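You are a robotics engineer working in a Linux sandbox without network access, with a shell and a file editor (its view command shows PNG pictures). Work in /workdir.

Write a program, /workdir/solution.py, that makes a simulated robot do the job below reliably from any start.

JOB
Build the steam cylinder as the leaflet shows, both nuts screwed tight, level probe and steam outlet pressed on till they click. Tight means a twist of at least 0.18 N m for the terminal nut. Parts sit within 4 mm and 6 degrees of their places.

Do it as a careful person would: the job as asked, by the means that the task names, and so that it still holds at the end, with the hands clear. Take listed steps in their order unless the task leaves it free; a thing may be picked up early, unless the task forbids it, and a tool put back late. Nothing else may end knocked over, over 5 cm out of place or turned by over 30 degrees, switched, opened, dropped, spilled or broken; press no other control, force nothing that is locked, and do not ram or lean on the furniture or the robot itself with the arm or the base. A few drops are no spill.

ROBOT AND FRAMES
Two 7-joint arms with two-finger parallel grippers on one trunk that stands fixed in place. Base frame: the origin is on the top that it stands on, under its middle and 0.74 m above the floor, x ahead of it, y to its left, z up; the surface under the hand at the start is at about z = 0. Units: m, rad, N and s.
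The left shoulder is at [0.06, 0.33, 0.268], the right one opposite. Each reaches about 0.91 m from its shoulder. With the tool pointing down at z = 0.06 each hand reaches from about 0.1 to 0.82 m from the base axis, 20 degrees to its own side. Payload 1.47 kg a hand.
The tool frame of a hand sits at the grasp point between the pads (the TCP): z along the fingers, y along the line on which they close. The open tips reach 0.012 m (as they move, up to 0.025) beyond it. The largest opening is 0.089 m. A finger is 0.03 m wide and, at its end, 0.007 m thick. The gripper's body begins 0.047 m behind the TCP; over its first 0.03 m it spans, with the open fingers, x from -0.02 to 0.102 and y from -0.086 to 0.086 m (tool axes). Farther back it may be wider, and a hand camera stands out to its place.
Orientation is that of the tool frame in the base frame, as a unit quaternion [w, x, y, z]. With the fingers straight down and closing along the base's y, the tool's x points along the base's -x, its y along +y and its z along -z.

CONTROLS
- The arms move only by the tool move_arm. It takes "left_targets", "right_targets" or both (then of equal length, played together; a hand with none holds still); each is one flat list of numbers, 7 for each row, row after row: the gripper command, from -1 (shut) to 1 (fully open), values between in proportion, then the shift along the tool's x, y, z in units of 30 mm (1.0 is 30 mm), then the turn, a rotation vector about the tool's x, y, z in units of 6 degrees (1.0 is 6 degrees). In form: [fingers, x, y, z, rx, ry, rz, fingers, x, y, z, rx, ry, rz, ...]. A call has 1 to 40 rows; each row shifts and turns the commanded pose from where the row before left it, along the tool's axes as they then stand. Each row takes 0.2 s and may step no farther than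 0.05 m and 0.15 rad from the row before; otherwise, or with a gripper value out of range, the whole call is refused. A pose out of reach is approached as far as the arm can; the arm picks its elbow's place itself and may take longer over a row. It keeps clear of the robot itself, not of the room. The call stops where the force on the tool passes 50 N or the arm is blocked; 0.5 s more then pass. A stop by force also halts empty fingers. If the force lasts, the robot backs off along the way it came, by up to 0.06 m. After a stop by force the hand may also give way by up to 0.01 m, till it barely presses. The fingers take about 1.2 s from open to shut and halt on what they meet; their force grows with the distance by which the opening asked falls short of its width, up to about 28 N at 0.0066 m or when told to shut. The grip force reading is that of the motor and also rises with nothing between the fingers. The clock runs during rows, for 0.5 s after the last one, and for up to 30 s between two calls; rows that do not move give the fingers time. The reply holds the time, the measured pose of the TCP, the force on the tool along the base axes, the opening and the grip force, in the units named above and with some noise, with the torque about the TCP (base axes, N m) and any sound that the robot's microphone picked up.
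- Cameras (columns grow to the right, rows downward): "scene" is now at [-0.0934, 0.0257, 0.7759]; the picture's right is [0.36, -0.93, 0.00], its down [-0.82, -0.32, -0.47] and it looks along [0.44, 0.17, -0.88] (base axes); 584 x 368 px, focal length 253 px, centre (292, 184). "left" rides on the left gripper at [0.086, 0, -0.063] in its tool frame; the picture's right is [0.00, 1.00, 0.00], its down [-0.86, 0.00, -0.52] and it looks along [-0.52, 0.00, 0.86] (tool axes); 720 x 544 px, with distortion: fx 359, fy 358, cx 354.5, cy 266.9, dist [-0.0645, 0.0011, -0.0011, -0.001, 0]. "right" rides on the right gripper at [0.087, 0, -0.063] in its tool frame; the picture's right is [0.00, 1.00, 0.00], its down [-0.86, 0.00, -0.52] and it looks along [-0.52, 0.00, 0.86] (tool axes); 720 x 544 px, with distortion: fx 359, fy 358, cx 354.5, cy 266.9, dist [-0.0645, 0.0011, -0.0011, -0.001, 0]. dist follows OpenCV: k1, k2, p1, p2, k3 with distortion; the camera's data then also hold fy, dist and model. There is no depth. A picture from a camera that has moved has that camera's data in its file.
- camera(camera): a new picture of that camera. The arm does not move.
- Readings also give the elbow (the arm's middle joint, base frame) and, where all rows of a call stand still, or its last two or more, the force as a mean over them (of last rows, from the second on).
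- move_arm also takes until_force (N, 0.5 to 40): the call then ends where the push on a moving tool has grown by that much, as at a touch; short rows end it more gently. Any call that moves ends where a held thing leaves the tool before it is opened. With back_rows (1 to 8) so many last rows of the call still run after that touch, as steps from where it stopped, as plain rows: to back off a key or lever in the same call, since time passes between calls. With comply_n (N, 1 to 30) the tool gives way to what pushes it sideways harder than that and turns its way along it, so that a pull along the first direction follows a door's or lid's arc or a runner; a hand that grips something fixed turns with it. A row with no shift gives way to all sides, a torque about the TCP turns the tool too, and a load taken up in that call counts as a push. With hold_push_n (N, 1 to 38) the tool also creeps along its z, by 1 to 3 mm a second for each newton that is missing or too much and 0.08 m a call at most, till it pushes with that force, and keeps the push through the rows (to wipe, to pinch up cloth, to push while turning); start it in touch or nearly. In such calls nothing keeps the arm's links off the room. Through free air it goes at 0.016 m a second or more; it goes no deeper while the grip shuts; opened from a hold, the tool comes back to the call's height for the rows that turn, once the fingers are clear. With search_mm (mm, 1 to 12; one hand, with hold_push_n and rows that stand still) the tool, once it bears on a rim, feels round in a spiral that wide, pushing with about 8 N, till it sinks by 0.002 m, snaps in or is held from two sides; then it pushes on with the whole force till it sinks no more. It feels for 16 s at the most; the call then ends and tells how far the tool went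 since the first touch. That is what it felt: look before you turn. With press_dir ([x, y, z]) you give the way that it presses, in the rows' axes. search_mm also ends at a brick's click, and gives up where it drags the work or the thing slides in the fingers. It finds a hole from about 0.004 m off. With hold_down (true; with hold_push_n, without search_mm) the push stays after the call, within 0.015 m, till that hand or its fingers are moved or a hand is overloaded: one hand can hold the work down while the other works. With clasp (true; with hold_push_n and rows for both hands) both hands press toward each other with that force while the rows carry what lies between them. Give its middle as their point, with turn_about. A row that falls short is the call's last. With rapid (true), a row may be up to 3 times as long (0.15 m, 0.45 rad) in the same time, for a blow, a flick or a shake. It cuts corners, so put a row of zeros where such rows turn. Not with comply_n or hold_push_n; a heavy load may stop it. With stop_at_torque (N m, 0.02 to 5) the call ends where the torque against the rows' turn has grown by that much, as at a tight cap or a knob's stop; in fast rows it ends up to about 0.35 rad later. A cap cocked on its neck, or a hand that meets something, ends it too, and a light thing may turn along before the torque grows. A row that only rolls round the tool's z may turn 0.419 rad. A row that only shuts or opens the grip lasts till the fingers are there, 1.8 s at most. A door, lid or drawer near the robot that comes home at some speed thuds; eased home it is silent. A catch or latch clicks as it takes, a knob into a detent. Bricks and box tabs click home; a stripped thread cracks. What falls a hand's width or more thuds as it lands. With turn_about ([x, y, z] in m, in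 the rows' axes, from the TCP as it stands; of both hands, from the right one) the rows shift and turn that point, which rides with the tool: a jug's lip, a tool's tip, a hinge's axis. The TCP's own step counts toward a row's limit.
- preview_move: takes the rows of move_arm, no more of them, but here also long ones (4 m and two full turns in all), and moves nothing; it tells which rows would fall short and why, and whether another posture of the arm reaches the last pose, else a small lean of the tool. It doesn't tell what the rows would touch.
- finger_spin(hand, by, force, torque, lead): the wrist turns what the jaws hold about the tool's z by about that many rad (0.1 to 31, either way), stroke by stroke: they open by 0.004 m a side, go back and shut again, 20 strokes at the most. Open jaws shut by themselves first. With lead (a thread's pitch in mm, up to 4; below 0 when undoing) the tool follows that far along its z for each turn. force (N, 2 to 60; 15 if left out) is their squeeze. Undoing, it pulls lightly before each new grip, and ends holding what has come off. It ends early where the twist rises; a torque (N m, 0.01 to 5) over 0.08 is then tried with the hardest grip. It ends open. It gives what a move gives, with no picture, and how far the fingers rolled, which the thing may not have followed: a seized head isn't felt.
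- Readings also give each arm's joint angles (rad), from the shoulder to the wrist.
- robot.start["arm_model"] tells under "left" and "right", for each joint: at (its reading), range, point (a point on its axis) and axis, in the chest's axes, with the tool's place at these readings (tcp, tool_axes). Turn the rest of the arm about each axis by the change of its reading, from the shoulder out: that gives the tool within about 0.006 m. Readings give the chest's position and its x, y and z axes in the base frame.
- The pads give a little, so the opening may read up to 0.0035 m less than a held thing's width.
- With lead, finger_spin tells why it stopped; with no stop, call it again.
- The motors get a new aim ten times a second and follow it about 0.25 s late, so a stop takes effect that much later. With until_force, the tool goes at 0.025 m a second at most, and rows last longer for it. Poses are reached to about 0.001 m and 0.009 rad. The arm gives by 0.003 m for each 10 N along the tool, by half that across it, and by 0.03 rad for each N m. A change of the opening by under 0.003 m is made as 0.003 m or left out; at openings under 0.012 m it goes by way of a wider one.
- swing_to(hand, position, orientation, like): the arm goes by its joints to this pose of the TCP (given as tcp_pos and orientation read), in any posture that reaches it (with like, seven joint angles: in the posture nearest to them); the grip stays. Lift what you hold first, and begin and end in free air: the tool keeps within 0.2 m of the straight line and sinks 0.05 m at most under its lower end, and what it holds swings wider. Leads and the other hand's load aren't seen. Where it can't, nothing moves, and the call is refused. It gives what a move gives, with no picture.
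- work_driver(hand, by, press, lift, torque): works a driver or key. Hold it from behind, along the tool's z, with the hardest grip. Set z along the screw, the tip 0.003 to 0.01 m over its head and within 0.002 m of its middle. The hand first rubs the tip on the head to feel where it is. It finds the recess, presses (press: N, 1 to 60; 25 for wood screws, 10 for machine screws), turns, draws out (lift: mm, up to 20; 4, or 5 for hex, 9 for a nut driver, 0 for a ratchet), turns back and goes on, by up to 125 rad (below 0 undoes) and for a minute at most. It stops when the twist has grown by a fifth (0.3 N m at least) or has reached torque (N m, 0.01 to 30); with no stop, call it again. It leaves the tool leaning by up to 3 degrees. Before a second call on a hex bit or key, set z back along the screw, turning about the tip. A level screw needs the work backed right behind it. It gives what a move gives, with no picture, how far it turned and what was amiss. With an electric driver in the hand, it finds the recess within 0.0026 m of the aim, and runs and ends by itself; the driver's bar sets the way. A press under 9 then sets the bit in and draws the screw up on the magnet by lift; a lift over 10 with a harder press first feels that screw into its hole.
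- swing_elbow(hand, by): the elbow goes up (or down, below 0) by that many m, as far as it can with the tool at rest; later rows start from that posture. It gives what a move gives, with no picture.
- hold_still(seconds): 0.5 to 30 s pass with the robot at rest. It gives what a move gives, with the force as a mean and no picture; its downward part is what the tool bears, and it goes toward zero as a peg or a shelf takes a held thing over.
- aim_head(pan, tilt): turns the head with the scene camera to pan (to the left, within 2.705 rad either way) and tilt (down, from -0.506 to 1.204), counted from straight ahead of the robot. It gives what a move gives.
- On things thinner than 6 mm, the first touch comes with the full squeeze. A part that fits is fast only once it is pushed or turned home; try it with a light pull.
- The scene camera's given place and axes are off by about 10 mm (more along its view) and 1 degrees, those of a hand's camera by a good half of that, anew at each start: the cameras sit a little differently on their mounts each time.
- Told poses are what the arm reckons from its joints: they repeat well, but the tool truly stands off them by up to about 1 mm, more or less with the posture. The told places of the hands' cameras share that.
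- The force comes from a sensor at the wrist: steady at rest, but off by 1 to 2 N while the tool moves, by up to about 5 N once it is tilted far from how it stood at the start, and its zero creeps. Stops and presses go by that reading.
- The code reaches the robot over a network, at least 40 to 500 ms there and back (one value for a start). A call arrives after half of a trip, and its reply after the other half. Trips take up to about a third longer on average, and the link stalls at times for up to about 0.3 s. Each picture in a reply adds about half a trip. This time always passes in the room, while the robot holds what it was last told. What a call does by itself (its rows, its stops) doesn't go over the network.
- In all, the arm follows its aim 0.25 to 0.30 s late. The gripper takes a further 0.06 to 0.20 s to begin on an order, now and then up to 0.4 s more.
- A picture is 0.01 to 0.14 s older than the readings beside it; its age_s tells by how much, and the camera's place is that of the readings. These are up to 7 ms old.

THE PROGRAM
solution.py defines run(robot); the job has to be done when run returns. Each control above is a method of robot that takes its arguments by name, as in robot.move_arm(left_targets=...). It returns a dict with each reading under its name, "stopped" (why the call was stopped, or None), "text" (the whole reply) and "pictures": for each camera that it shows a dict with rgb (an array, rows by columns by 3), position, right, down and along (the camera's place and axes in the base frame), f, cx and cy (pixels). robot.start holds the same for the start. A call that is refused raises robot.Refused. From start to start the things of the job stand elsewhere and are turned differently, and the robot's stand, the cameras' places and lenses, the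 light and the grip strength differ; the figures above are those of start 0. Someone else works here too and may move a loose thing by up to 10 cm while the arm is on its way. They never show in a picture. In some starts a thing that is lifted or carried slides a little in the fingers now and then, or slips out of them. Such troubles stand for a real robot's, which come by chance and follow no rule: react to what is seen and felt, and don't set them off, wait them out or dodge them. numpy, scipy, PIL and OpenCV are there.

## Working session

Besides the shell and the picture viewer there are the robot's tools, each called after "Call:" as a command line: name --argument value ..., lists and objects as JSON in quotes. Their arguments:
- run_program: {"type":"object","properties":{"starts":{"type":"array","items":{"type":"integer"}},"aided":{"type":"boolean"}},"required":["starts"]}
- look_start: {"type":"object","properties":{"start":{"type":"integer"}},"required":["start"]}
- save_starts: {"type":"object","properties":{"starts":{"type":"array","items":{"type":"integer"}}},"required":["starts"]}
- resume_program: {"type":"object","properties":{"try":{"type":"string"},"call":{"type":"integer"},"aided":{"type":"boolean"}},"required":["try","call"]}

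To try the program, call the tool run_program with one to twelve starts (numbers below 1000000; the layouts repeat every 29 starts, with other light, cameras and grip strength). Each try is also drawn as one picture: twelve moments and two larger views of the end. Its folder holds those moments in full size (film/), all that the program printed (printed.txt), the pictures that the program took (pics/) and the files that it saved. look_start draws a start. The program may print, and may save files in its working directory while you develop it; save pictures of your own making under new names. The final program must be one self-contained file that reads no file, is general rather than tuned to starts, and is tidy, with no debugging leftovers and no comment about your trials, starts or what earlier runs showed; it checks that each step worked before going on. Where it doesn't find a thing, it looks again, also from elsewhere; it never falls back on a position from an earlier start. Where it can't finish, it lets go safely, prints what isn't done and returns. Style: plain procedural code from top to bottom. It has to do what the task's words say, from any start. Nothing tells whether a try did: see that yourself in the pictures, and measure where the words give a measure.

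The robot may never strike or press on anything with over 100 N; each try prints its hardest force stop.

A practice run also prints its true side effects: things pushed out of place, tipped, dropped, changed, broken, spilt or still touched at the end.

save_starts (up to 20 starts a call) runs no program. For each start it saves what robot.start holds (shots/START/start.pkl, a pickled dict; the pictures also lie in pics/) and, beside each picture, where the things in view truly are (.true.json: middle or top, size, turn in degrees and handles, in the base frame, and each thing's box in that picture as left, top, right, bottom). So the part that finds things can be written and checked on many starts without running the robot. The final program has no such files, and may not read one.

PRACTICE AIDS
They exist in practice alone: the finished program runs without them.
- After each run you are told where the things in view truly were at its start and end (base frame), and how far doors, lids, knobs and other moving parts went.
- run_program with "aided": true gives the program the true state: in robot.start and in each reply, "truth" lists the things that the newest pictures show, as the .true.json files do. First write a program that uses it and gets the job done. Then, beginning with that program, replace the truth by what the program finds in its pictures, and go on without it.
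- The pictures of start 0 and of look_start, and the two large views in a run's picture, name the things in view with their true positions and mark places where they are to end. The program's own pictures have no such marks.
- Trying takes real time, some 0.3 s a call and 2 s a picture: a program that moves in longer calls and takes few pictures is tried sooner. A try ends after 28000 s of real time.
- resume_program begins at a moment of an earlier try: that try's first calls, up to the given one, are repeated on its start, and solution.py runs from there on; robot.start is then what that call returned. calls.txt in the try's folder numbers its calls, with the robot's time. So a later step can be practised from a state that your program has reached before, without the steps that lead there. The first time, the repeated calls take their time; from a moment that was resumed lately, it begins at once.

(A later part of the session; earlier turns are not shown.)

```bash
cd /workdir && cat src/f_find.py
```

```text
# ---------------------------------------------------------------- finding the parts

SCENE = {name: shift(z=-2) for name in ("board", "shell", "leaflet")}  # their poses; out of the way until found
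BUILT = []   # solids of the cylinder as far as it is built
LOOSE = []   # the parts still to be fitted: {"kind", "pose"}

RANDOM = np.random.default_rng(0)
TURNS = np.array([about_z(angle) for angle in range(0, 360, 15)])
CERTAIN, SURE, PLAUSIBLE = 0.42, 0.3, 0.2                 # scores of a fit
LEVEL, TIPPED = (3, 3, 0.7, 0.1, 0.1, 4), (3, 3, 2, 5, 5, 5)  # how far a fit may stray, in mm and degrees


def bodies(*without):
    """Everything known that can hide or obstruct a part, as solids and pose."""
    return [(BUILT, SCENE["shell"]), (SOLIDS["board"], SCENE["board"]), (SOLIDS["leaflet"], SCENE["leaflet"])] + [
        (SOLIDS[part["kind"]], part["pose"]) for part in LOOSE if not any(part is other for other in without)]


def surface(solids, spacing=0.004):
    return np.vstack([edges_of(solid, spacing)[0] for solid in solids])


def middle(kind, pose):
    return apply(pose, SOLIDS[kind][0]["centre"])


def hangs(kind, pose):
    """Whether a flat part hangs or leans on something."""
    return kind in FLAT and 8 < tilt(pose) < 172


def rolls(pose):
    return 45 < tilt(pose) < 135


def blockers(views, point, reach, without=None):
    """Those solids that lie near enough to the lines of sight to hide something within reach of the point."""
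    lines = np.vstack([np.linspace(point, camera_pose(view)[:3, 3], 40) for view in views])
    near = [([solid for solid in solids if distance_to(solid, apply(inverse(pose), lines)).min() < reach + 0.006], pose)
            for solids, pose in bodies(without)]
    return [body for body in near if body[0]]


def coloured(view, kind, pixels):
    red, green, blue = np.moveaxis(np.log((sample(view["image"], pixels) + 1) / WHITE[view["hand"]]), -1, 0)
    values, ranges = np.stack([red - green, blue - green, green], axis=-1)[..., None, :], np.array(COLOURS[kind])
    return ((values > ranges[..., 0]) & (values < ranges[..., 1])).all(axis=-1).any(axis=-1)


def colour_share(views, kind, pose, others, changes=np.eye(4)):
    """How much of the part would show its colour at this pose, or after each of these small changes of it."""
    if kind not in COLOURS:
        return 1.0

    def share(solid, unseen):
        core = dict(solid, size=np.maximum(solid["size"] - 0.003, 0.001))
        if core["round"] and core["hole"]:
            core["hole"] += 0.003
        points = surface([core])
        points = points[::1 + len(points) // 100]
        shown = [(view, points[in_sight(view, apply(pose, points), others)]) for view in views]
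        hits = np.hstack([coloured(view, kind, project(view, seen, changes @ pose)) for view, seen in shown])
        return (hits.sum(axis=-1) + unseen) / (hits.shape[-1] + 1)

    # Only its peg tells the strainer's ends apart.
    pegs = [share(solid, 1) for solid in SOLIDS[kind] if solid["name"] == "peg"]
    return np.min([share(SOLIDS[kind][0], 0)] + pegs, axis=0)


def resting(kind, point, level, part_tilt, part_heading):
    """The pose of a part that rests on this level with its middle over the point."""
    pose = about_z(part_heading) @ about_y(part_tilt)
    lowest = apply(pose, surface(SOLIDS[kind], 0.002))[:, 2].min()
    return shift(*(point[:2] - middle(kind, pose)[:2]), level - lowest) @ pose


def supports():
    """What a part can lie on besides the table, as solids and pose."""
    return [([solid for solid in SOLIDS["board"] if solid["edges"]], SCENE["board"]), (BUILT, SCENE["shell"])]


def levels_near(point):
    """Heights of the surfaces near the point that a part could rest on."""
    aloft = int(point[2] > ON_CYLINDER)
    solids, pose = supports()[aloft]
    local = apply(inverse(pose), point)
    levels = [top_of(solid) for solid in solids if aloft * ON_CYLINDER < top_of(solid) < LID_TOP + 0.003
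              and distance_to(solid, np.array([[*local[:2], solid["centre"][2]]]))[0] < 0.03 + 0.05 * aloft]
    if not levels or (abs(local[:2]) > SOLIDS["board"][0]["size"][:2] - 0.02).any():
        levels.append(0.0)
    return sorted(set(np.round(levels, 4)))


def rests_near(kind, point):
    """Poses in which the part could rest near the point, each with how far its fit may stray."""
    stands = apply(SCENE["board"], HOLDERS["electrode"])
    if kind == "electrode" and np.linalg.norm(stands[:, :2] - point[:2], axis=1).min() < 0.012:
        stand = shift(*point[:2], BOARD_TOP) @ about_z(heading(SCENE["board"][:3, 1]))
        return [(stand @ about_y(lean), (3, 3, 0.5, 1, 0.3, 1)) for lean in np.arange(-2.4, 2.5, 0.8)]
    level_rests, edge_rests = RESTS[kind]
    levels, rests, axis = levels_near(point), [], shift(*point[:2])
    for level in levels:
        for part_tilt, step in level_rests + (edge_rests if level < levels[-1] else ()):
            first = resting(kind, point, level, part_tilt, 0)
            spreads = LEVEL if (part_tilt, step) in level_rests else TIPPED
            angles = range(0, 360 if part_tilt else SYMMETRY.get(kind, 360), step)
            rests += [(axis @ about_z(angle) @ inverse(axis) @ first, spreads) for angle in angles]
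    return rests


def support_gap(kind, pose):
    """How far the part, at this pose, would float above its support; below zero it would sink into it."""
    points = apply(pose, surface(SOLIDS[kind], 0.003))
    gaps = [distance_to(solid, apply(inverse(frame), points)).min() for solids, frame in supports() for solid in solids]
    return min(points[:, 2].min(), *gaps)


def by_colour(views, kind, fit, others):
    """The fit, with its score lowered where its colour is wrong."""
    score, pose = fit
    return score * min(1, 0.4 + 1.2 * colour_share(views, kind, pose, others)), pose


def judged(views, kind, fit, others):
    """The fit of a loose part, with its score lowered where its colour or its support is wrong."""
    score, pose = by_colour(views, kind, fit, others)
    if kind != "electrode" or tilt(pose) > 10:
        score *= np.exp(-(max(0, abs(support_gap(kind, pose)) - 0.0015) / 0.003) ** 2)
    return score, pose


def weakest_match(views, solids, pose, others):
    """How well the body's edges match in the direction in which they do worst; a mere straight line fails this."""
    matched, count = 0, 2
    for view in views:
        points, normals = outline(view, solids, pose, others)
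        weights = (unit(normals @ camera_pose(view)[:2, :2].T) @ TURNS[:12, :2, 0].T) ** 4
        matched = matched + agreement(view, "sharp", project(view, points, pose), normals) @ weights
        count = count + weights.sum(axis=0)
    return (matched / count).min()


def ranked(fits):
    return sorted(fits, key=lambda fit: -fit[0])


def best(fits):
    return ranked(fits)[0]


def shaken(views, kind, pose, others):
    """The pose of a part that may lie askew: tries random changes of its pose and narrows them down round the best."""
    spread = np.diag([0.012] * 3 + [0.25] * 3) ** 2
    for _ in range(12):
        values = np.vstack([np.zeros(6), RANDOM.multivariate_normal(np.zeros(6), spread, 1000)])
        centre = shift(*middle(kind, pose))
        changes = centre @ nudge(values) @ inverse(centre)
        merits = (edge_share(views, SOLIDS[kind], pose, others, changes)
                  + colour_share(views, kind, pose, others, changes) / 2)
        elite = np.argsort(-merits)[:25]
        pose, apart = changes[elite[0]] @ pose, values[elite] - values[elite[0]]
        spread = 0.15 * spread + 0.7 * apart.T @ apart / len(apart)
    return pose


def turned_over(kind, pose):
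    """The pose of the part when it lies the other way up, with its main solid in the same place."""
    return pose @ shift(z=2 * SOLIDS[kind][0]["centre"][2]) @ about_y(180)


def which_way_up(views, kind, fit, others):
    """The fit, turned over if need be. A nut looks much the same either way up, but for the edge of its collar."""
    score, pose = fit
    if kind != "nut" or rolls(pose):
        return fit
    collar_down, collar_up = sorted((pose, turned_over(kind, pose)), key=tilt)
    _, collar_up = refine(views, SOLIDS[kind], collar_up, TIPPED, others)
    matches = []
    for view in views:
        points, normals = outline(view, [NUT_COLLAR], collar_up, others + [(SOLIDS[kind][:1], collar_up)])
        matches += list(agreement(view, "sharp", project(view, points, collar_up), normals))
    shows = sum(matches) / (len(matches) + 5) > 0.18
    return fit if shows == (tilt(pose) > 90) else (score, collar_up if shows else collar_down)


def identify(views, kind, point, span, part=None):
    """Finds how a part lies within span of the point; for a known part it tries harder. Gives score and pose."""
    views = [view for view in views if in_picture(view, project(view, point)).all()]
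    if not views:
        return 0.0, None
    views, solids = sorted(views, key=lambda view: np.linalg.norm(camera_pose(view)[:3, 3] - point))[:3], SOLIDS[kind]
    others = blockers(views, point, span + np.linalg.norm(surface(solids) - solids[0]["centre"], axis=1).max(), part)

    def fitted(judge, pose, spreads):
        score, pose = judge(views, kind, refine(views, solids, pose, spreads, others), others)
        return score if kind == "strainer" else min(score, 1.3 * weakest_match(views, solids, pose, others)), pose

    def merit(fit):
        """Of two poses that fit about equally well, the one that explains more edges is right."""
        return fit[0] * sum(len(outline(view, solids, fit[1], others)[0]) for view in views) ** 0.4

    rough = ranked(scan(views, solids, pose, span, others) + (spreads,) for pose, spreads in rests_near(kind, point))
    likely = ranked(judged(views, kind, fit[:2], others) + fit[2:] for fit in rough[:24])[:6]
    fit = max((fitted(judged, pose, spreads) for _, pose, spreads in likely), key=merit)
    if part is not None and fit[0] < CERTAIN:
        starts = [part["pose"], fit[1]] * 2 + [guess[1] for guess in likely]
        _, pose = max((fitted(by_colour, shaken(views, kind, pose, others), TIPPED) for pose in starts), key=merit)
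        angles = range(0, SYMMETRY.get(kind, 1), 6)
        other = max((fitted(by_colour, pose @ about_z(angle), TIPPED) for angle in angles), key=merit)
        if other[0] > SURE and merit(other) > 1.25 * merit(fit) and abs(support_gap(kind, other[1])) < 0.012:
            fit = other
    return fit if part is None else which_way_up(views, kind, fit, others)


def patches(views, kind, count):
    """The places on and round the board, and on the cylinder, where the kind's colour is thickest."""
    cell = 0.0025
    x, y = np.meshgrid(np.arange(-0.33, 0.385, cell), np.arange(-0.445, 0.445, cell))
    points = apply(SCENE["board"], np.c_[x.ravel(), y.ravel(), np.full(x.size, 0.024)])
    points[np.linalg.norm(points[:, :2] - SCENE["shell"][:2, 3], axis=1) < 0.078, 2] = LID_TOP + 0.007
    for view in views:
        view.setdefault("ground", in_sight(view, points, [(SOLIDS["shell"], SCENE["shell"])]))
    votes = (sum(coloured(view, kind, project(view, points)) & view["ground"] for view in views)
             / (sum(view["ground"] for view in views) + 0.3))
    inner, outer = PATCHES[kind]
    steps = np.arange(-int(1.6 * outer / cell), int(1.6 * outer / cell) + 1) * cell
    radius = np.hypot(steps, steps[:, None])
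    inside, around = (radius >= inner) & (radius <= outer), radius > 1.3 * outer
    strength = cv2.filter2D(votes.reshape(x.shape), -1, inside / inside.sum() - 0.7 * around / around.sum()).ravel()
    found = []
    while len(found) < count and strength.max() > 0.06:
        found.append(points[np.argmax(strength)])
        strength[np.linalg.norm(points - found[-1], axis=1) < 2 * outer] = 0
    return found


def coloured_room(views, kind):
    """The points over and round the board at which most of the views see the kind's colour."""
    points = apply(SCENE["board"], np.mgrid[-0.25:0.3:0.004, -0.445:0.445:0.004, 0:0.26:0.004].reshape(3, -1).T)
    votes = sum(coloured(view, kind, project(view, points)) for view in views)
    points, votes = points[votes >= 3], votes[votes >= 3]
    return points[votes > 0.7 * sum(in_sight(view, points, [(BUILT, SCENE["shell"])]) for view in views)]


def askew(views, kind):
    """Fits for a part that hangs or leans, from those of many random poses that best fill the room of its colour."""
    cloud, core, others = coloured_room(views, kind), surface(SOLIDS[kind][:1], 0.02), bodies()
    if len(cloud) < 20:
        return []
    turns = Rotation.random(80000, RANDOM).as_matrix()
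    turns = turns[turns[:, 2, 2] > -0.2]
    places = RANDOM.choice(cloud, len(turns)) - (turns @ RANDOM.choice(core, len(turns))[..., None])[..., 0]
    gaps, _ = KDTree(cloud).query(core @ turns.swapaxes(1, 2) + places[:, None], distance_upper_bound=0.02)
    fits = []
    for k in np.argsort(np.minimum(gaps, 0.02).sum(axis=1))[:5]:
        pose = shaken(views, kind, shift(*places[k]) @ turn(turn_vector(turns[k])), others)
        fits.append(by_colour(views, kind, refine(views, SOLIDS[kind], pose, TIPPED, others), others))
    return ranked(fits)[:2]


def leads(views, kind, count):
    """Scores and poses of what looks like such a part in these views, the most likely first."""
    def fits_at(places, span):
        return [fit for fit in ranked(identify(views, kind, place, span) for place in places) if fit[0] > 0.08]

    if kind in HOLDERS:
        yield from fits_at(apply(SCENE["board"], HOLDERS[kind]), 0.004)
    yield from fits_at(patches(views, "plate" if kind == "electrode" else kind, count + 3), SPANS.get(kind, 0.012))
    if kind in ("strainer", "bar", "gasket"):
        yield from askew(views, kind)


def find_shell(views):
    """Searches the whole work area for the shell's rim. Gives score and pose."""
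    return best(scan(views, SOLIDS["shell"][:2], shift(x, y), 0.04, [])
                for x in np.arange(0.24, 0.53, 0.07) for y in np.arange(-0.2, 0.45, 0.07))


def find_leaflet(views):
    """Searches behind the board for the leaflet, which leans there. True if it is found."""
    start = SCENE["board"] @ shift(0.188, 0.22, 0.005) @ about_y(30)
    score, pose = follow(views, SOLIDS["leaflet"], start, 0.07, (3, 3, 0.5, 0.1, 0.5, 2), [(BUILT, SCENE["shell"])])
    if score > SURE:
        SCENE["leaflet"] = pose
    return score > SURE


def fit_mount(hand, views, names):
    """Adjusts how the camera sits on the hand, together with the named things' places. Gives the score."""
    def poses(values):
        changes = values[6:].reshape(-1, 3)
        return [SCENE[name] @ nudge([x, y, 0, 0, 0, angle]) for name, (x, y, angle) in zip(names, changes)]

    def poses_for(values, view):
        return camera_pose(view) @ inverse(nudge(values)) @ inverse(camera_pose(view)) @ poses(values)

    spreads = [0.004] * 3 + [0.01] * 3 + [0.003, 0.003, 0.03] * len(names)
    values, score = adjust(views, [SOLIDS[name] for name in names], poses_for, spreads, [], (5, 4, 3, 3, 2, 2))
    MOUNT[hand] = MOUNT[hand] @ nudge(values)
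    SCENE.update(zip(names, poses(values)))
    return score


def calibrate(hand, round_views, far_views):
    """Measures the camera's mount, the shell and the board from views round the shell and others. Gives the score."""
    rows, places = [], []
    for view in round_views:
        _, pose = best(scan([view], SOLIDS["shell"], shift(z=z) @ SCENE["shell"], 0.024, [])
                       for z in np.linspace(-0.016, 0.016, 9))
        places.append(pose[:3, 3])
        rows.append(np.c_[-camera_pose(view)[:3, :3], np.eye(3)[:, :2]])
    rough = np.linalg.lstsq(np.vstack(rows), np.concatenate(places), rcond=None)[0]
    MOUNT[hand] = MOUNT[hand] @ shift(*rough[:3])
    SCENE["shell"] = shift(*rough[3:])
    score = fit_mount(hand, round_views, ["shell"])
    shell = [(SOLIDS["shell"], SCENE["shell"])]
    _, SCENE["board"] = best(scan(round_views, SOLIDS["board"], SCENE["shell"] @ about_z(angle), 0.006, shell)
                             for angle in np.arange(-5, 5.1, 0.5))
    fit_mount(hand, round_views + far_views, ["shell", "board"])
    rim = apply(SCENE["shell"], edges_of(tube(78.4, 148.9, 149), 0.01)[0])
    WHITE[hand] = np.median(np.vstack([sample(view["image"], project(view, rim)) for view in round_views]), axis=0)
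    return score
```

```bash
cd /workdir && cat rp.py; echo -----; cat t97.py; echo -----; cat mkres.sh; echo ----; cat devres.py; echo ----; cat loader.py; echo; echo ----; cat devinj.py; ls runs | grep 032; sed -n 215,300p runs/049_start283/calls.txt | tr '\n' ';'
```

```text
# replay of perception on the pictures of a run without logs
exec(open('/workdir/off.py').read())
import json
_s=pickle.load(open('/workdir/shots/0/start.pkl','rb'))
class _R: start=_s
connect(_R)
_REL={h:inverse(tool_pose(h))@make_view(h,_s['pictures'][h],None,0)['told'] for h in HANDS}
def PV(d,n,opening=FULL_OPENING):
    f=glob.glob('%s/pics/%03d_*.png'%(d,n))[0]; hand=f.split('_')[-1][:-4]
    p=json.load(open(f[:-4]+'.json')); p['rgb']=cv2.imread(f)[:,:,::-1].copy()
    v=make_view(hand,p,None,opening); v['tool']=v['told']@inverse(_REL[hand]); v['n']=n; return v
def bearings(d):
    ns=sorted(int(os.path.basename(f).split('_')[0]) for f in glob.glob(d+'/pics/*.png'))[3:15]
    vs=[PV(d,n) for n in ns]; BUILT[:]=[dict(s) for s in SOLIDS['shell']]
    _,SCENE['shell']=find_shell(vs[:2])
    for k,h in enumerate(HANDS):
        MOUNT[h]=np.eye(4); print('cal',calibrate(h,vs[6*k+2:6*k+6],vs[6*k:6*k+2]),mm(MOUNT[h]))
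    far=vs[:2]+vs[6:8]; find_leaflet(far); return far
-----
exec(open('/workdir/rp.py').read())
m,w,sc=pickle.load(open('st261.pkl','rb')); MOUNT.update(m); WHITE.update(w); SCENE.update(sc)
BUILT[:]=[dict(s) for s in SOLIDS['shell']]
for s in STEPS[:11]: note_built(s,SCENE['shell']@place_of(s))
pickle.dump((MOUNT,WHITE,SCENE,BUILT,[],{}, {}),open('runs/043_start261/state11.pkl','wb'))
pose=pickle.load(open('p261.pkl','rb')); part=dict(kind='outlet',pose=pose); room=obstacles(part)
for pose in (pose,shift(0,.0012,.003)@pose):
    part['pose']=pose
    gs=grasps('outlet',pose); print(MOST_SLOPE,len(gs))
    for g in gs:
        for margin in (ROOMY,TIGHT):
            if can_take(g,room,margin): print('  ',g['hand'],g['width'],round(lean_of(g['tool'])),round(heading(g['tool'][:3,1])-90),margin,round(g['cost'],1),mm(g['pad'])); break
    t=time.time(); p=next(plans(part,seat_of(STEPS[11]),room),None); print('plan',p and (p[0]['hand'],lean_of(p[0]['tool']),p[0]['width'],mm(p[1]['pose']),tilt(p[1]['pose'])),time.time()-t)
-----
# mkres.sh 039_start1065 02 4
sed "s#'/workdir/devk.py'#'/workdir/devk.py','/workdir/devres.py'#; s#SAVE=True#SAVE=True; STATEFILE='/workdir/runs/$1/state$2.pkl'; LAST=$3#" loader.py > solution.py
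----
# practice only: goes on from a saved step of an earlier try
def run(robot):
    connect(robot)
    m,w,sc,b,lo,aim,op=pickle.load(open(STATEFILE,'rb')); MOUNT.update(m); WHITE.update(w); SCENE.update(sc); BUILT[:]=b; LOOSE[:]=lo
    done,setbacks=int(STATEFILE[-6:-4]),1
    try:
        while done<LAST and setbacks<4:
            try: do_step(done,setbacks>0); done,setbacks=done+1,0
            except Trouble as t: setbacks+=1; print('Setback:',t)
        let_go()
    except Exception: log(traceback.format_exc())
    print('done',done)
----
import glob
SAVE=True
for f in sorted(glob.glob('/workdir/src/*.py'))+['/workdir/devk.py']: exec(compile(open(f).read(),f,'exec'))

----
# practice only: drops one kind of part again and again near the shell
RNG=np.random.default_rng()
INJ={'left':0}
present0=present
def present(hand,goal,height):
    g=HELD[hand]
    if INJ['left'] and goal['leans'][1]<40:
        INJ['left']-=1; INJ['tries']=0
        tool=next(placements(dict(g,grip=g['planned']),goal,obstacles())); top=next(tops(hand,tool,riding(hand))); park(other_hand(hand)); lift_clear(hand)
        if RNG.random()<.9:
            d=apply(about_z(RNG.uniform(0,360)),[RNG.uniform(.025,.08) if g['kind']=='gasket' else RNG.uniform(0,.05),0,0])[:2]
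            if g['kind']=='strainer': d=np.array([RNG.uniform(-.05,.16),RNG.uniform(-.36,-.06)]) if RNG.random()<.7 else d*2
            travel(hand,shift(*d)@top@about_z(RNG.uniform(-1,1)*min(.09,np.linalg.norm(d))*400))
        else:
            travel(hand,top); move(hand,shift(z=RNG.uniform(0,1)*(tool[2,3]+height-top[2,3]))@top)
        log(now(),'  INJECT',g['kind'],r1(middle(g['kind'],AIM[hand]@g['grip'])-SCENE['shell'][:3,3]))
        jaws(hand,g['width']+.006); jaws(hand,0); raise Trouble('injected')
    return present0(hand,goal,height)
def run(robot):
    connect(robot)
    take_stock([s[0] for s in STEPS],get_bearings()); target=RNG.choice(TARGETS); log('TARGET',target)
    for i,step in enumerate(STEPS):
        INJ.update(left=4*(step[0]==target),tries=0); k=0
        while INJ['tries']<3:
            INJ['tries']+=1
            try: do_step(i,k>0); log(now(),'RESULT',step[0],'ok',k); break
            except Trouble as t: log(now(),'PRINT',t); k+=1
            except Exception: log(traceback.format_exc()); return
        else:
            log(now(),'RESULT',step[0],'FAILED',[(t['centre'],t['tilt'],t['yaw']) for t in TRUTH['last'] if step[0] in t['name']]); return
        if step[0]==target: return
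TARGETS=['gasket']
032_start0
032_start2
032_start30
032_start33
032_start36
032_start39
032_start40
032_start44
032_start45
032_start54
032_start6
032_start9
215 386.9 s move_arm;216 387.5 s preview_move;217 389.4 s move_arm;218 391.9 s swing_to;219 392.3 s preview_move;220 394.9 s move_arm;221 395.2 s preview_move;222 395.6 s camera;223 397.7 s move_arm;224 400.2 s move_arm;225 401.6 s move_arm;226 404.3 s move_arm;227 404.8 s preview_move;228 407.2 s move_arm;229 410.4 s swing_to;230 412.8 s swing_to;231 413.2 s preview_move;232 415.2 s move_arm;233 415.6 s camera;234 416.3 s preview_move;235 419.9 s move_arm;236 420.2 s camera;237 421.5 s preview_move;238 425.2 s move_arm;239 427.1 s move_arm;240 427.5 s preview_move;241 427.8 s camera;242 431.4 s move_arm;243 433.2 s move_arm;244 435.4 s move_arm;245 435.9 s preview_move;246 438.4 s move_arm;247 441.3 s swing_to;248 441.7 s preview_move;249 443.6 s move_arm;250 444.0 s preview_move;251 445.5 s move_arm;252 446.6 s move_arm;253 448.2 s move_arm;254 450.5 s move_arm;255 450.9 s preview_move;256 452.1 s move_arm;257 455.1 s swing_to;258 457.7 s swing_to;259 459.6 s move_arm;260 460.0 s camera;261 460.7 s preview_move;262 464.2 s move_arm;263 464.6 s camera;264 470.8 s swing_to;265 471.1 s camera;266 473.1 s swing_to;267 473.4 s camera;268 476.9 s swing_to;269 480.6 s swing_to;270 482.9 s move_arm;271 483.3 s camera;272 485.9 s swing_to;273 486.3 s camera;274 495.5 s swing_to;275 498.1 s swing_to;276 498.4 s preview_move;277 499.6 s move_arm;278 499.9 s camera;279 500.6 s preview_move;280 504.2 s move_arm;281 504.5 s camera;282 514.7 s preview_move;283 518.2 s move_arm;284 518.6 s preview_move;285 521.5 s move_arm;286 521.9 s camera;287 525.1 s move_arm;288 525.6 s preview_move;289 529.1 s move_arm;290 529.5 s preview_move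;291 532.4 s move_arm;292 532.8 s camera;293 538.8 s move_arm;294 539.2 s preview_move;295 542.7 s move_arm;296 543.1 s preview_move;297 545.2 s move_arm;298 545.5 s camera;299 547.9 s move_arm;300 548.4 s preview_move;
```

```bash
cd /workdir && cat off.py; echo ----; cat devk.py; echo ---; cat pm.py; cat mont.py; ls runs/049_start283/pics | grep png | tr '\n' ' '; echo; grep -n -i "INJECT\|RESULT" runs/032_start33/log.txt runs/032_start39/log.txt | cut -c1-220
```

```text
# offline harness
import pickle,glob,time,sys,os
for f in sorted(glob.glob('/workdir/src/*.py')): exec(compile(open(f).read(),f,'exec'))
np.set_printoptions(suppress=True,precision=2,linewidth=170)
def V(d,n):
    p=pickle.load(open('%s/%s.pkl'%(d,n),'rb')); v=make_view(p.get('hand','right'),p['pic'],p['tool'],p['w']); v['truth']=p['truth']; v['name']=n; return v
def T(d,name): return [t for t in pickle.load(open(d+'/all.pkl','rb')) if name in t['name']]
def mm(p): return (p[:3,3]*1000).round(1)
def overlay(v,bodies,others=[],scale=3,pad=15,crop=True,size=None):
    P=[project(v,outline(v,s,pose,others)[0],pose) for s,pose in bodies]; P=np.vstack(P)
    im=v['lens']['rgb'][:,:,::-1]; x0=y0=0
    if crop and len(P):
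        x0,y0=np.maximum(P.min(0)-pad,0).astype(int); x1,y1=(P.max(0)+pad).astype(int); im=im[y0:y1,x0:x1]
    if size: scale=size/max(im.shape[:2])
    im=cv2.resize(im,None,fx=scale,fy=scale,interpolation=cv2.INTER_CUBIC)
    im=(255*(im/255.)**.75).astype(np.uint8)
    for u in P-[x0,y0]: cv2.circle(im,tuple(int(round(((k+.5)*scale-.5)*16)) for k in u),16,(255,0,255),-1,cv2.LINE_AA,4)
    return im
from mont import mont
DS=sorted(glob.glob('/workdir/runs/017_*'))
def fitdims(build,par,free,data,reaches=(3,2,2),sig=1.5):
    """data: list of [views,pose,spreads,others,(mount)]; per-item pose is refitted together with the dimensions"""
    par=dict(par); par0=dict(par)
    def pts(p,sp,eye):
        out=[edges_of(s,sp,eye) for s in build(p) if s['edges']]; return np.vstack([o[0] for o in out]),np.vstack([o[1] for o in out])
    for reach in reaches:
        A=np.eye(len(free))/sig**2*4; b=np.array([(par0[k]-par[k]) for k in free])/sig**2*4; scs=[]
        for it in data:
            views,pose,spreads,others,mount=it; MOUNT.update(mount); solids=build(par)
            sc,pose=refine(views,solids,pose,spreads,others); it[1]=pose; scs.append(sc)
            sp6=np.r_[np.array(spreads[:3])/1000,np.radians(spreads[3:])]; fr=shift(*apply(pose,solids[0]['centre']))
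            J=[];g=[];w=[]
            for v in views:
                cam=camera_pose(v); eye=apply(inverse(pose),cam[:3,3]); sp=4*np.linalg.norm(eye-solids[0]['centre'])/359
                P,D=pts(par,sp,eye); ok=in_sight(v,apply(pose,P),[(solids,pose)]+others); tc=inverse(cam)@pose
                u=project(v,apply(tc,P)); al=unit(project(v,apply(tc,P+1e-4*D))-u); n=np.c_[-al[:,1],al[:,0]]
                cols=[]
                for k in free:
                    for e in (1e-4,-1e-4):
                        Q=pts({**par,k:par[k]+e},sp,eye)[0]
                        if Q.shape==P.shape: break
                    cols.append(((project(v,apply(tc,Q))-u)*n).sum(1)/e)
                for way in np.eye(6): cols.append(((project(v,apply(inverse(cam)@fr@nudge(.01*way*sp6)@inverse(fr)@pose,P))-u)*n).sum(1)/.01)
                gap,tr=nearest_edges(v,u[ok],n[ok],reach); J.append(np.array(cols).T[ok]); g.append(gap); w.append(tr/(1+(gap/(.5*reach))**2))
            J=np.vstack(J);g=np.concatenate(g);w=np.concatenate(w); H=(J.T*w)@J; r=(J.T*w)@g; k=len(free)
            Hi=np.linalg.inv(H[k:,k:]+np.eye(6)); A+=H[:k,:k]-H[:k,k:]@Hi@H[k:,:k]; b+=r[:k]-H[:k,k:]@Hi@r[k:]
        d=np.linalg.solve(A,b)
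        for k,x in zip(free,d): par[k]+=x
    print('score %.2f'%np.mean(scs),{k:(round(float(par[k]),2),round(float(s),2)) for k,s in zip(free,np.sqrt(np.diag(np.linalg.inv(A))))})
    return par
def CAL(d): 
    c=pickle.load(open('cal.pkl','rb')); return {h:c[d,h] for h in HANDS}
HH={'strainer':108,'electrode':160,'bar':10,'gasket':5,'lid':24,'washer':5,'nut':14,'probe':56,'outlet':46}
def compare(kind,pose,truth):
    c=apply(pose,[0,0,HH[kind]/2000]); ts=[t for t in truth if kind in t['name']]
    if not ts: return '%s: no truth'%kind,0
    t=min(ts,key=lambda t:np.linalg.norm(c-t['centre'])); e=(c-t['centre'])*1000
    if t['tilt']>20 and t['tilt']<160: dy=wrapped(heading(pose[:3,2])-t['yaw']-90,180)
    elif kind in('lid','bar','electrode'): dy=wrapped(heading(pose[:3,0])-t['yaw']-(0 if kind=='electrode' else 90),360 if kind=='lid' else 180)
    else: dy=0
    bad=np.linalg.norm(e)>2.5 or abs(tilt(pose)-t['tilt'])>5 or abs(dy)>4
    return '%s e%s tilt %.0f/%d dyaw %.1f'%(kind,e.round(1).tolist(),tilt(pose),t['tilt'],dy),bad
ALLK=['lid','gasket','bar','strainer','electrode','electrode','outlet','probe','washer','washer','nut','nut']
def STATE(d):
    m,w,sc,lo=pickle.load(open('/workdir/st%s.pkl'%d[-2:],'rb')); MOUNT.update(m); WHITE.update(w); SCENE.update(sc); BUILT[:]=SOLIDS['shell']; LOOSE[:]=lo
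def W(d,n,state=True):
    """view n of a dev run, with the program's state at that time"""
    if not d.startswith('/') and not d.startswith('runs'): d=glob.glob('/workdir/runs/%s_start%s'%tuple(d.split('.')))[0]
    p=pickle.load(open('%s/v%03d.pkl'%(d,n),'rb')); v=make_view(p['hand'],p['pic'],p['tool'],p['w']); v['truth']=p['truth']; v['n']=n
    if state:
        m,w,sc,b,lo,he=p['state']; MOUNT.update(m); WHITE.update(w); SCENE.update(sc); BUILT[:]=b; LOOSE[:]=lo; HELD.clear(); HELD.update(he)
    return v
def label(im,t): cv2.putText(im,str(t),(3,14),0,.5,(0,255,255),1); return im
----
# dev logging wrapped round the solution's functions
import pickle, builtins, time, traceback
def log(*a): builtins.print(*a,file=open('log.txt','a'))
def r1(v,k=1000): return np.round(np.array(v)*k,1).tolist()
def now(): return '%6.1f %4.0f #%d'%(ROBOT['now']['time_s'],time.process_time(),NCALL[0])
PRESS=[]; NCALL=[0]; TRUTH={}; NPIC=[0]
HH={'strainer':108,'electrode':160,'bar':10,'gasket':5,'lid':24,'washer':5,'nut':14,'probe':56,'outlet':46}
def compare(kind,pose):
    c=apply(pose,[0,0,HH[kind]/2000]); ts=[t for t in TRUTH.get('last',[]) if kind in t['name']]
    o='%s %s t%.1f h%.0f'%(kind,r1(c),tilt(pose),heading(pose[:3,2] if 20<tilt(pose)<160 else pose[:3,0]))
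    if not ts: return o
    t=min(ts,key=lambda t:np.linalg.norm(c-t['centre']))
    return o+' ERR %s true t%d y%d'%(r1(c-t['centre']),t['tilt'],t['yaw'])
def wrap(name,after=None,before=None):
    f=globals()[name]
    def g(*a,**k):
        if before: before(*a,**k)
        r=f(*a,**k)
        if after: after(r,*a,**k)
        return r
    globals()[name]=g
def a_call(r,control,**k):
    NCALL[0]+=1
    if r.get('truth') and r.get('pictures'): TRUTH['last']=r['truth']
    h=k.get('hand') or k.get('camera') or ('left' if 'left_targets' in k else 'right')
    t=[l for l in r['text'].split('\n') if l.strip() and not l.startswith(('left_','right_','chest','head','time_s','left joints','right joints'))]
    t=' | '.join(t).replace('the force on the tool changed by as much as was asked; the commanded pose now lies on the row\'s line, as far along as the tool got','TOUCH')
    if control=='camera': builtins.print(now(),'camera',h,file=open('calls.log','a')); return
    line=(now(),control[:5],h[0],{a:b for a,b in k.items() if a in('until_force','hold_push_n','search_mm')} or '','p',r1(r[h+'_tcp_pos']),'y%.0f l%.0f'%(heading(tool_pose(h)[:3,1])-90,lean_of(tool_pose(h))),'q',np.round(np.degrees(r[h+'_joint angles'])).astype(int).tolist(),'F',r[h+'_wrist_force'],'w',r[h+'_gripper_width'],t[:300])
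    builtins.print(*line,file=open('calls.log','a'))
    if 'stop_at_torque' in k: PRESS[:]=PRESS[-1:]+[r[h+'_wrist_force']]; t+=' before %s'%PRESS[0]; line+=(PRESS[0],)
    if 'left the tool' in t and PICKT[1]: log(now(),'  DROP',PICKT[1]['kind'],'%.1f s after pick at'%(r['time_s']-PICKT[0]),r1(PICKT[1]['tool'][:3,3]),'now',r1(r[h+'_tcp_pos']),control,'thud' in t); return
    if 'hold_push_n' in k or 'heard' in t or control=='finger_spin' or (r['stopped'] and 'TOUCH' not in t): log('   ',*line)
wrap('call',a_call)
def a_look(v,hand):
    v['n']=NPIC[0]=NPIC[0]+1
    if SAVE: pickle.dump(dict(pic=v['lens'],hand=hand,tool=v['tool'],w=v['opening'],truth=TRUTH.get('last'),state=(MOUNT,WHITE,SCENE,BUILT,LOOSE,HELD)),open('v%03d.pkl'%v['n'],'wb'))
wrap('look',a_look)
def vs(views): return 'v'+','.join(str(v['n']) for v in views)
wrap('calibrate',lambda r,h,a,b:log(now(),'cal',h,'%.2f'%r,r1(SCENE['shell'][:3,3]),'%.1f'%heading(SCENE['shell'][:3,0]),r1(MOUNT[h][:3,3])))
wrap('take_stock',lambda r,k,v=None:log(now(),'stock',len(LOOSE),'of',len(k),' '.join('%s%s t%.0f'%(p['kind'][0],np.round(middle(p['kind'],p['pose'])[:2]*1000).astype(int).tolist(),tilt(p['pose'])) for p in LOOSE)))
LEAD=[0]
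leads0=leads
def leads(v,k,c):
    for i,(s,p) in enumerate(leads0(v,k,c)):
        if s<SURE or i>=c: log(now(),'  lead',i,vs(v),'%.2f'%s,compare(k,p))
        yield s,p
wrap('identify',lambda r,v,k,*a:len(a)<3 or log(now(),'  identify',vs(v),'%.2f'%r[0],compare(k,r[1]) if r[1] is not None else None))
def kind_of(solids): return next((k for k in HH if SOLIDS[k] is solids),None)
INSEAT=[0]
wrap('find_seated',lambda r,s:(INSEAT.__setitem__(0,0),log(now(),'  seated',SEAT[-1][0] if SEAT else None,'%.2f'%max([0]+[x[1] for x in SEAT]),None if r is None else 'dz %.1f '%((r-place_of(s))[2,3]*1000)+compare(s[0],r))),lambda s:(INSEAT.__setitem__(0,1),SEAT.clear()))
SEAT=[]
wrap('by_colour',lambda r,v,*a:INSEAT[0] and SEAT.append((vs(v),r[0])))
wrap('follow',lambda r,v,s,p,*a:kind_of(s) and not INSEAT[0] and log(now(),'  follow',vs(v),'%.2f'%r[0],'d',r1(middle(kind_of(s),r[1])-middle(kind_of(s),p)),compare(kind_of(s),r[1])))
wrap('come_down_on',lambda r,p,g:r or log(now(),'  UNREACHABLE'),lambda p,g:log(now(),'  grasp',g['hand'],'y%.0f l%.0f'%(heading(g['tool'][:3,1])-90,lean_of(g['tool'])),r1(g['tool'][:3,3]),'w',g.get('width'),'open %.4f'%g['opening'],'pad',r1(g['pad'][:3,3]) if 'pad' in g else ''))
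BEST=[]
wrap('refine',lambda r,*a:BEST.append(round(r[0],2)))
def a_grip(r,v,g):
    d=inverse(g['pad'])@r@inverse(g['planned'])@g['pad']
    log(now(),'  grip',vs([v]),max(BEST+[0]),'d',r1(d[:3,3]),r1(turn_vector(d),57.3),'w',v['opening'],compare(g['kind'],v['tool']@r),'PRIOR',compare(g['kind'],v['tool']@g['grip']).split('ERR')[-1].split('true')[0])
wrap('measure_grip',a_grip,lambda *a:BEST.clear())
wrap('review_cylinder',lambda r,v,o:log(now(),'  review',vs(v),r1(SCENE['shell'][:3,3]),'%.1f'%heading(SCENE['shell'][:3,0]),' '.join(s['name'][0]+str(r1(s['centre'][:2])) for s in BUILT if s['name'] in PINS and not s.get('held')),[t['centre'] for t in TRUTH.get('last',[]) if 'shell' in t['name']]))
wrap('sink',lambda r,h,g,l:log(now(),'  sink',r,'dz %.1f'%((tool_pose(h)[2,3]-l)*1000),'F',reading(h,'wrist_force')))
wrap('lay_down',None,lambda h,s:log(now(),'  lay down at',r1(s['pose'][:3,3]),'t%.0f'%tilt(s['pose'])))
def b_step(i,again):
    step=STEPS[i]
    pickle.dump((MOUNT,WHITE,SCENE,BUILT,LOOSE,AIM,OPENING),open('state%02d.pkl'%STEPS.index(step),'wb')); log(now(),'STEP',STEPS.index(step),step[0])
wrap('do_step',None,b_step)
def reachable(hand, goal):
    t=ROBOT["robot"].preview_move(**rows_to(hand, goal, 0.04))["text"]
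    if "every row is in reach" not in t: log(now(),'  PREVIEW',hand,r1(goal[:3,3]),'y%.0f l%.0f'%(heading(goal[:3,1])-90,lean_of(goal)),t[:300].replace('\n',' '))
    return "every row is in reach" in t
wrap('swing',lambda r,h,g:r or log(now(),'  NOSWING',h,r1(g[:3,3]),'y%.0f l%.0f'%(heading(g[:3,1])-90,lean_of(g))))
PICKT=[0,None]
wrap('pick',lambda r,p,g:PICKT.__setitem__(slice(0,2),[ROBOT['now']['time_s'],g]))
def print(*a): log(now(),'PRINT',*a); builtins.print(*a)
run0=run
def run(robot):
    try: run0(robot)
    except Exception: log(traceback.format_exc()); builtins.print('CRASH')
---
# pm.py run out.png call call ... : pictures of a run by call number
import sys,glob,cv2,numpy as np,os
from mont import mont
def pics(d):
    cams=[int(l.split()[0]) for l in open(d+'/calls.txt') if l.split()[-1]=='camera']
    fs=sorted((f for f in glob.glob(d+'/pics/*.png') if not os.path.basename(f).startswith('000')),key=lambda f:int(os.path.basename(f).split('_')[0]))
    return cams,fs
if __name__=='__main__':
    cams,fs=pics(sys.argv[1]); print(len(cams),len(fs)); print([(c,os.path.basename(f)) for c,f in zip(cams,fs)][-100:][:40])
import cv2, pickle, numpy as np, sys
def mont(files,out,cols=2,scale=1.0,crop=None,flip=True):
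    ims=[]
    for f in files:
        if isinstance(f,str):
            im=pickle.load(open(f,'rb'))['pic']['rgb'][:,:,::-1] if f.endswith('pkl') else cv2.imread(f)
        else: im=f
        if crop: im=im[crop[1]:crop[3],crop[0]:crop[2]]
        if flip: im=im[::-1,::-1]
        im=cv2.resize(np.ascontiguousarray(im),None,fx=scale,fy=scale,interpolation=cv2.INTER_CUBIC if scale>1 else cv2.INTER_AREA)
        if isinstance(f,str): cv2.putText(im,f.split('/')[-1][:-4],(5,18),0,0.55,(0,255,255),1)
        ims.append(im)
    H=max(i.shape[0] for i in ims); W=max(i.shape[1] for i in ims)
    ims=[cv2.copyMakeBorder(i,0,H-i.shape[0],0,W-i.shape[1],cv2.BORDER_CONSTANT) for i in ims]
    while len(ims)%cols: ims.append(np.zeros_like(ims[0]))
    cv2.imwrite(out,np.vstack([np.hstack(ims[i:i+cols]) for i in range(0,len(ims),cols)]))
if __name__=='__main__':
    d,out,cols,scale=sys.argv[1:5]
    mont([d+'/'+n+('' if '.' in n else '.pkl') for n in sys.argv[5:]],out,int(cols),float(scale))
000_left.png 000_right.png 000_scene.png 005_left.png 007_left.png 011_left.png 014_left.png 018_left.png 025_left.png 033_right.png 036_right.png 041_right.png 045_right.png 048_right.png 052_right.png 061_left.png 065_left.png 074_right.png 081_right.png 089_right.png 096_right.png 105_right.png 120_right.png 134_left.png 138_left.png 145_right.png 148_right.png 160_left.png 174_left.png 186_left.png 189_left.png 193_left.png 197_left.png 204_left.png 218_left.png 227_left.png 230_left.png 234_left.png 241_left.png 248_left.png 259_left.png 271_right.png 274_right.png 280_right.png 300_left.png 303_left.png 305_left.png 308_left.png 312_right.png 314_right.png 320_left.png 323_left.png 328_left.png 335_left.png 341_left.png 348_left.png 353_left.png 355_left.png 358_right.png 360_right.png 365_right.png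 368_right.png 371_right.png 374_right.png 382_left.png 385_left.png 390_left.png 393_left.png 395_left.png 397_left.png 401_right.png 403_right.png 408_left.png 411_left.png 417_left.png 423_left.png 429_left.png 436_left.png 441_left.png 443_left.png 446_right.png 448_right.png 452_right.png 456_right.png 459_right.png 462_right.png 469_left.png 472_left.png 478_left.png 484_left.png 490_left.png 493_left.png 495_left.png 497_left.png 501_right.png 503_right.png 508_left.png 511_left.png 516_left.png 520_left.png 522_left.png 524_left.png 527_right.png 529_right.png 534_left.png 537_left.png 543_left.png 549_left.png 555_left.png 561_left.png 567_left.png 569_left.png 572_right.png 574_right.png 578_right.png 581_right.png 584_right.png 587_right.png 594_left.png 598_left.png 603_left.png 609_left.png 615_left.png 621_left.png 628_left.png 631_left.png 633_left.png 635_left.png 638_right.png 640_right.png 645_left.png 648_left.png 654_left.png 657_left.png 659_left.png 661_left.png 664_right.png 666_right.png 671_left.png 674_left.png 680_left.png 683_left.png 685_left.png 687_left.png 690_right.png 692_right.png 697_left.png 700_left.png 
runs/032_start33/log.txt:15: 143.0   23 #67 RESULT strainer ok 0
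runs/032_start33/log.txt:25: 197.5   25 #94 RESULT electrode ok 0
runs/032_start33/log.txt:35: 254.8   26 #123 RESULT electrode ok 0
runs/032_start33/log.txt:51: 374.1   41 #175   INJECT bar [25.7, -104.6, 264.9]
runs/032_start33/log.txt:53: 376.6   41 #177 PRINT injected
runs/032_start33/log.txt:67: 531.4   58 #251   INJECT bar [-0.0, -0.1, 232.3]
runs/032_start33/log.txt:69: 534.1   58 #253 PRINT injected
runs/032_start33/log.txt:83: 659.8   77 #312   INJECT bar [3.2, -30.2, 264.9]
runs/032_start33/log.txt:84: 663.3   77 #314 PRINT injected
runs/032_start33/log.txt:103: 851.9  136 #389 RESULT bar FAILED [([0.395, 0.221, 0.084], 67, 111.0)]
runs/032_start39/log.txt:15: 134.1   23 #64 RESULT strainer ok 0
runs/032_start39/log.txt:25: 199.5   24 #96 RESULT electrode ok 0
runs/032_start39/log.txt:35: 264.6   26 #128 RESULT electrode ok 0
runs/032_start39/log.txt:62: 468.6   53 #221   INJECT bar [1.5, -5.8, 264.7]
runs/032_start39/log.txt:63: 471.9   53 #223 PRINT injected
runs/032_start39/log.txt:85: 636.0  126 #286 RESULT bar FAILED [([0.378, 0.083, 0.13], 158, 92.0)]
```

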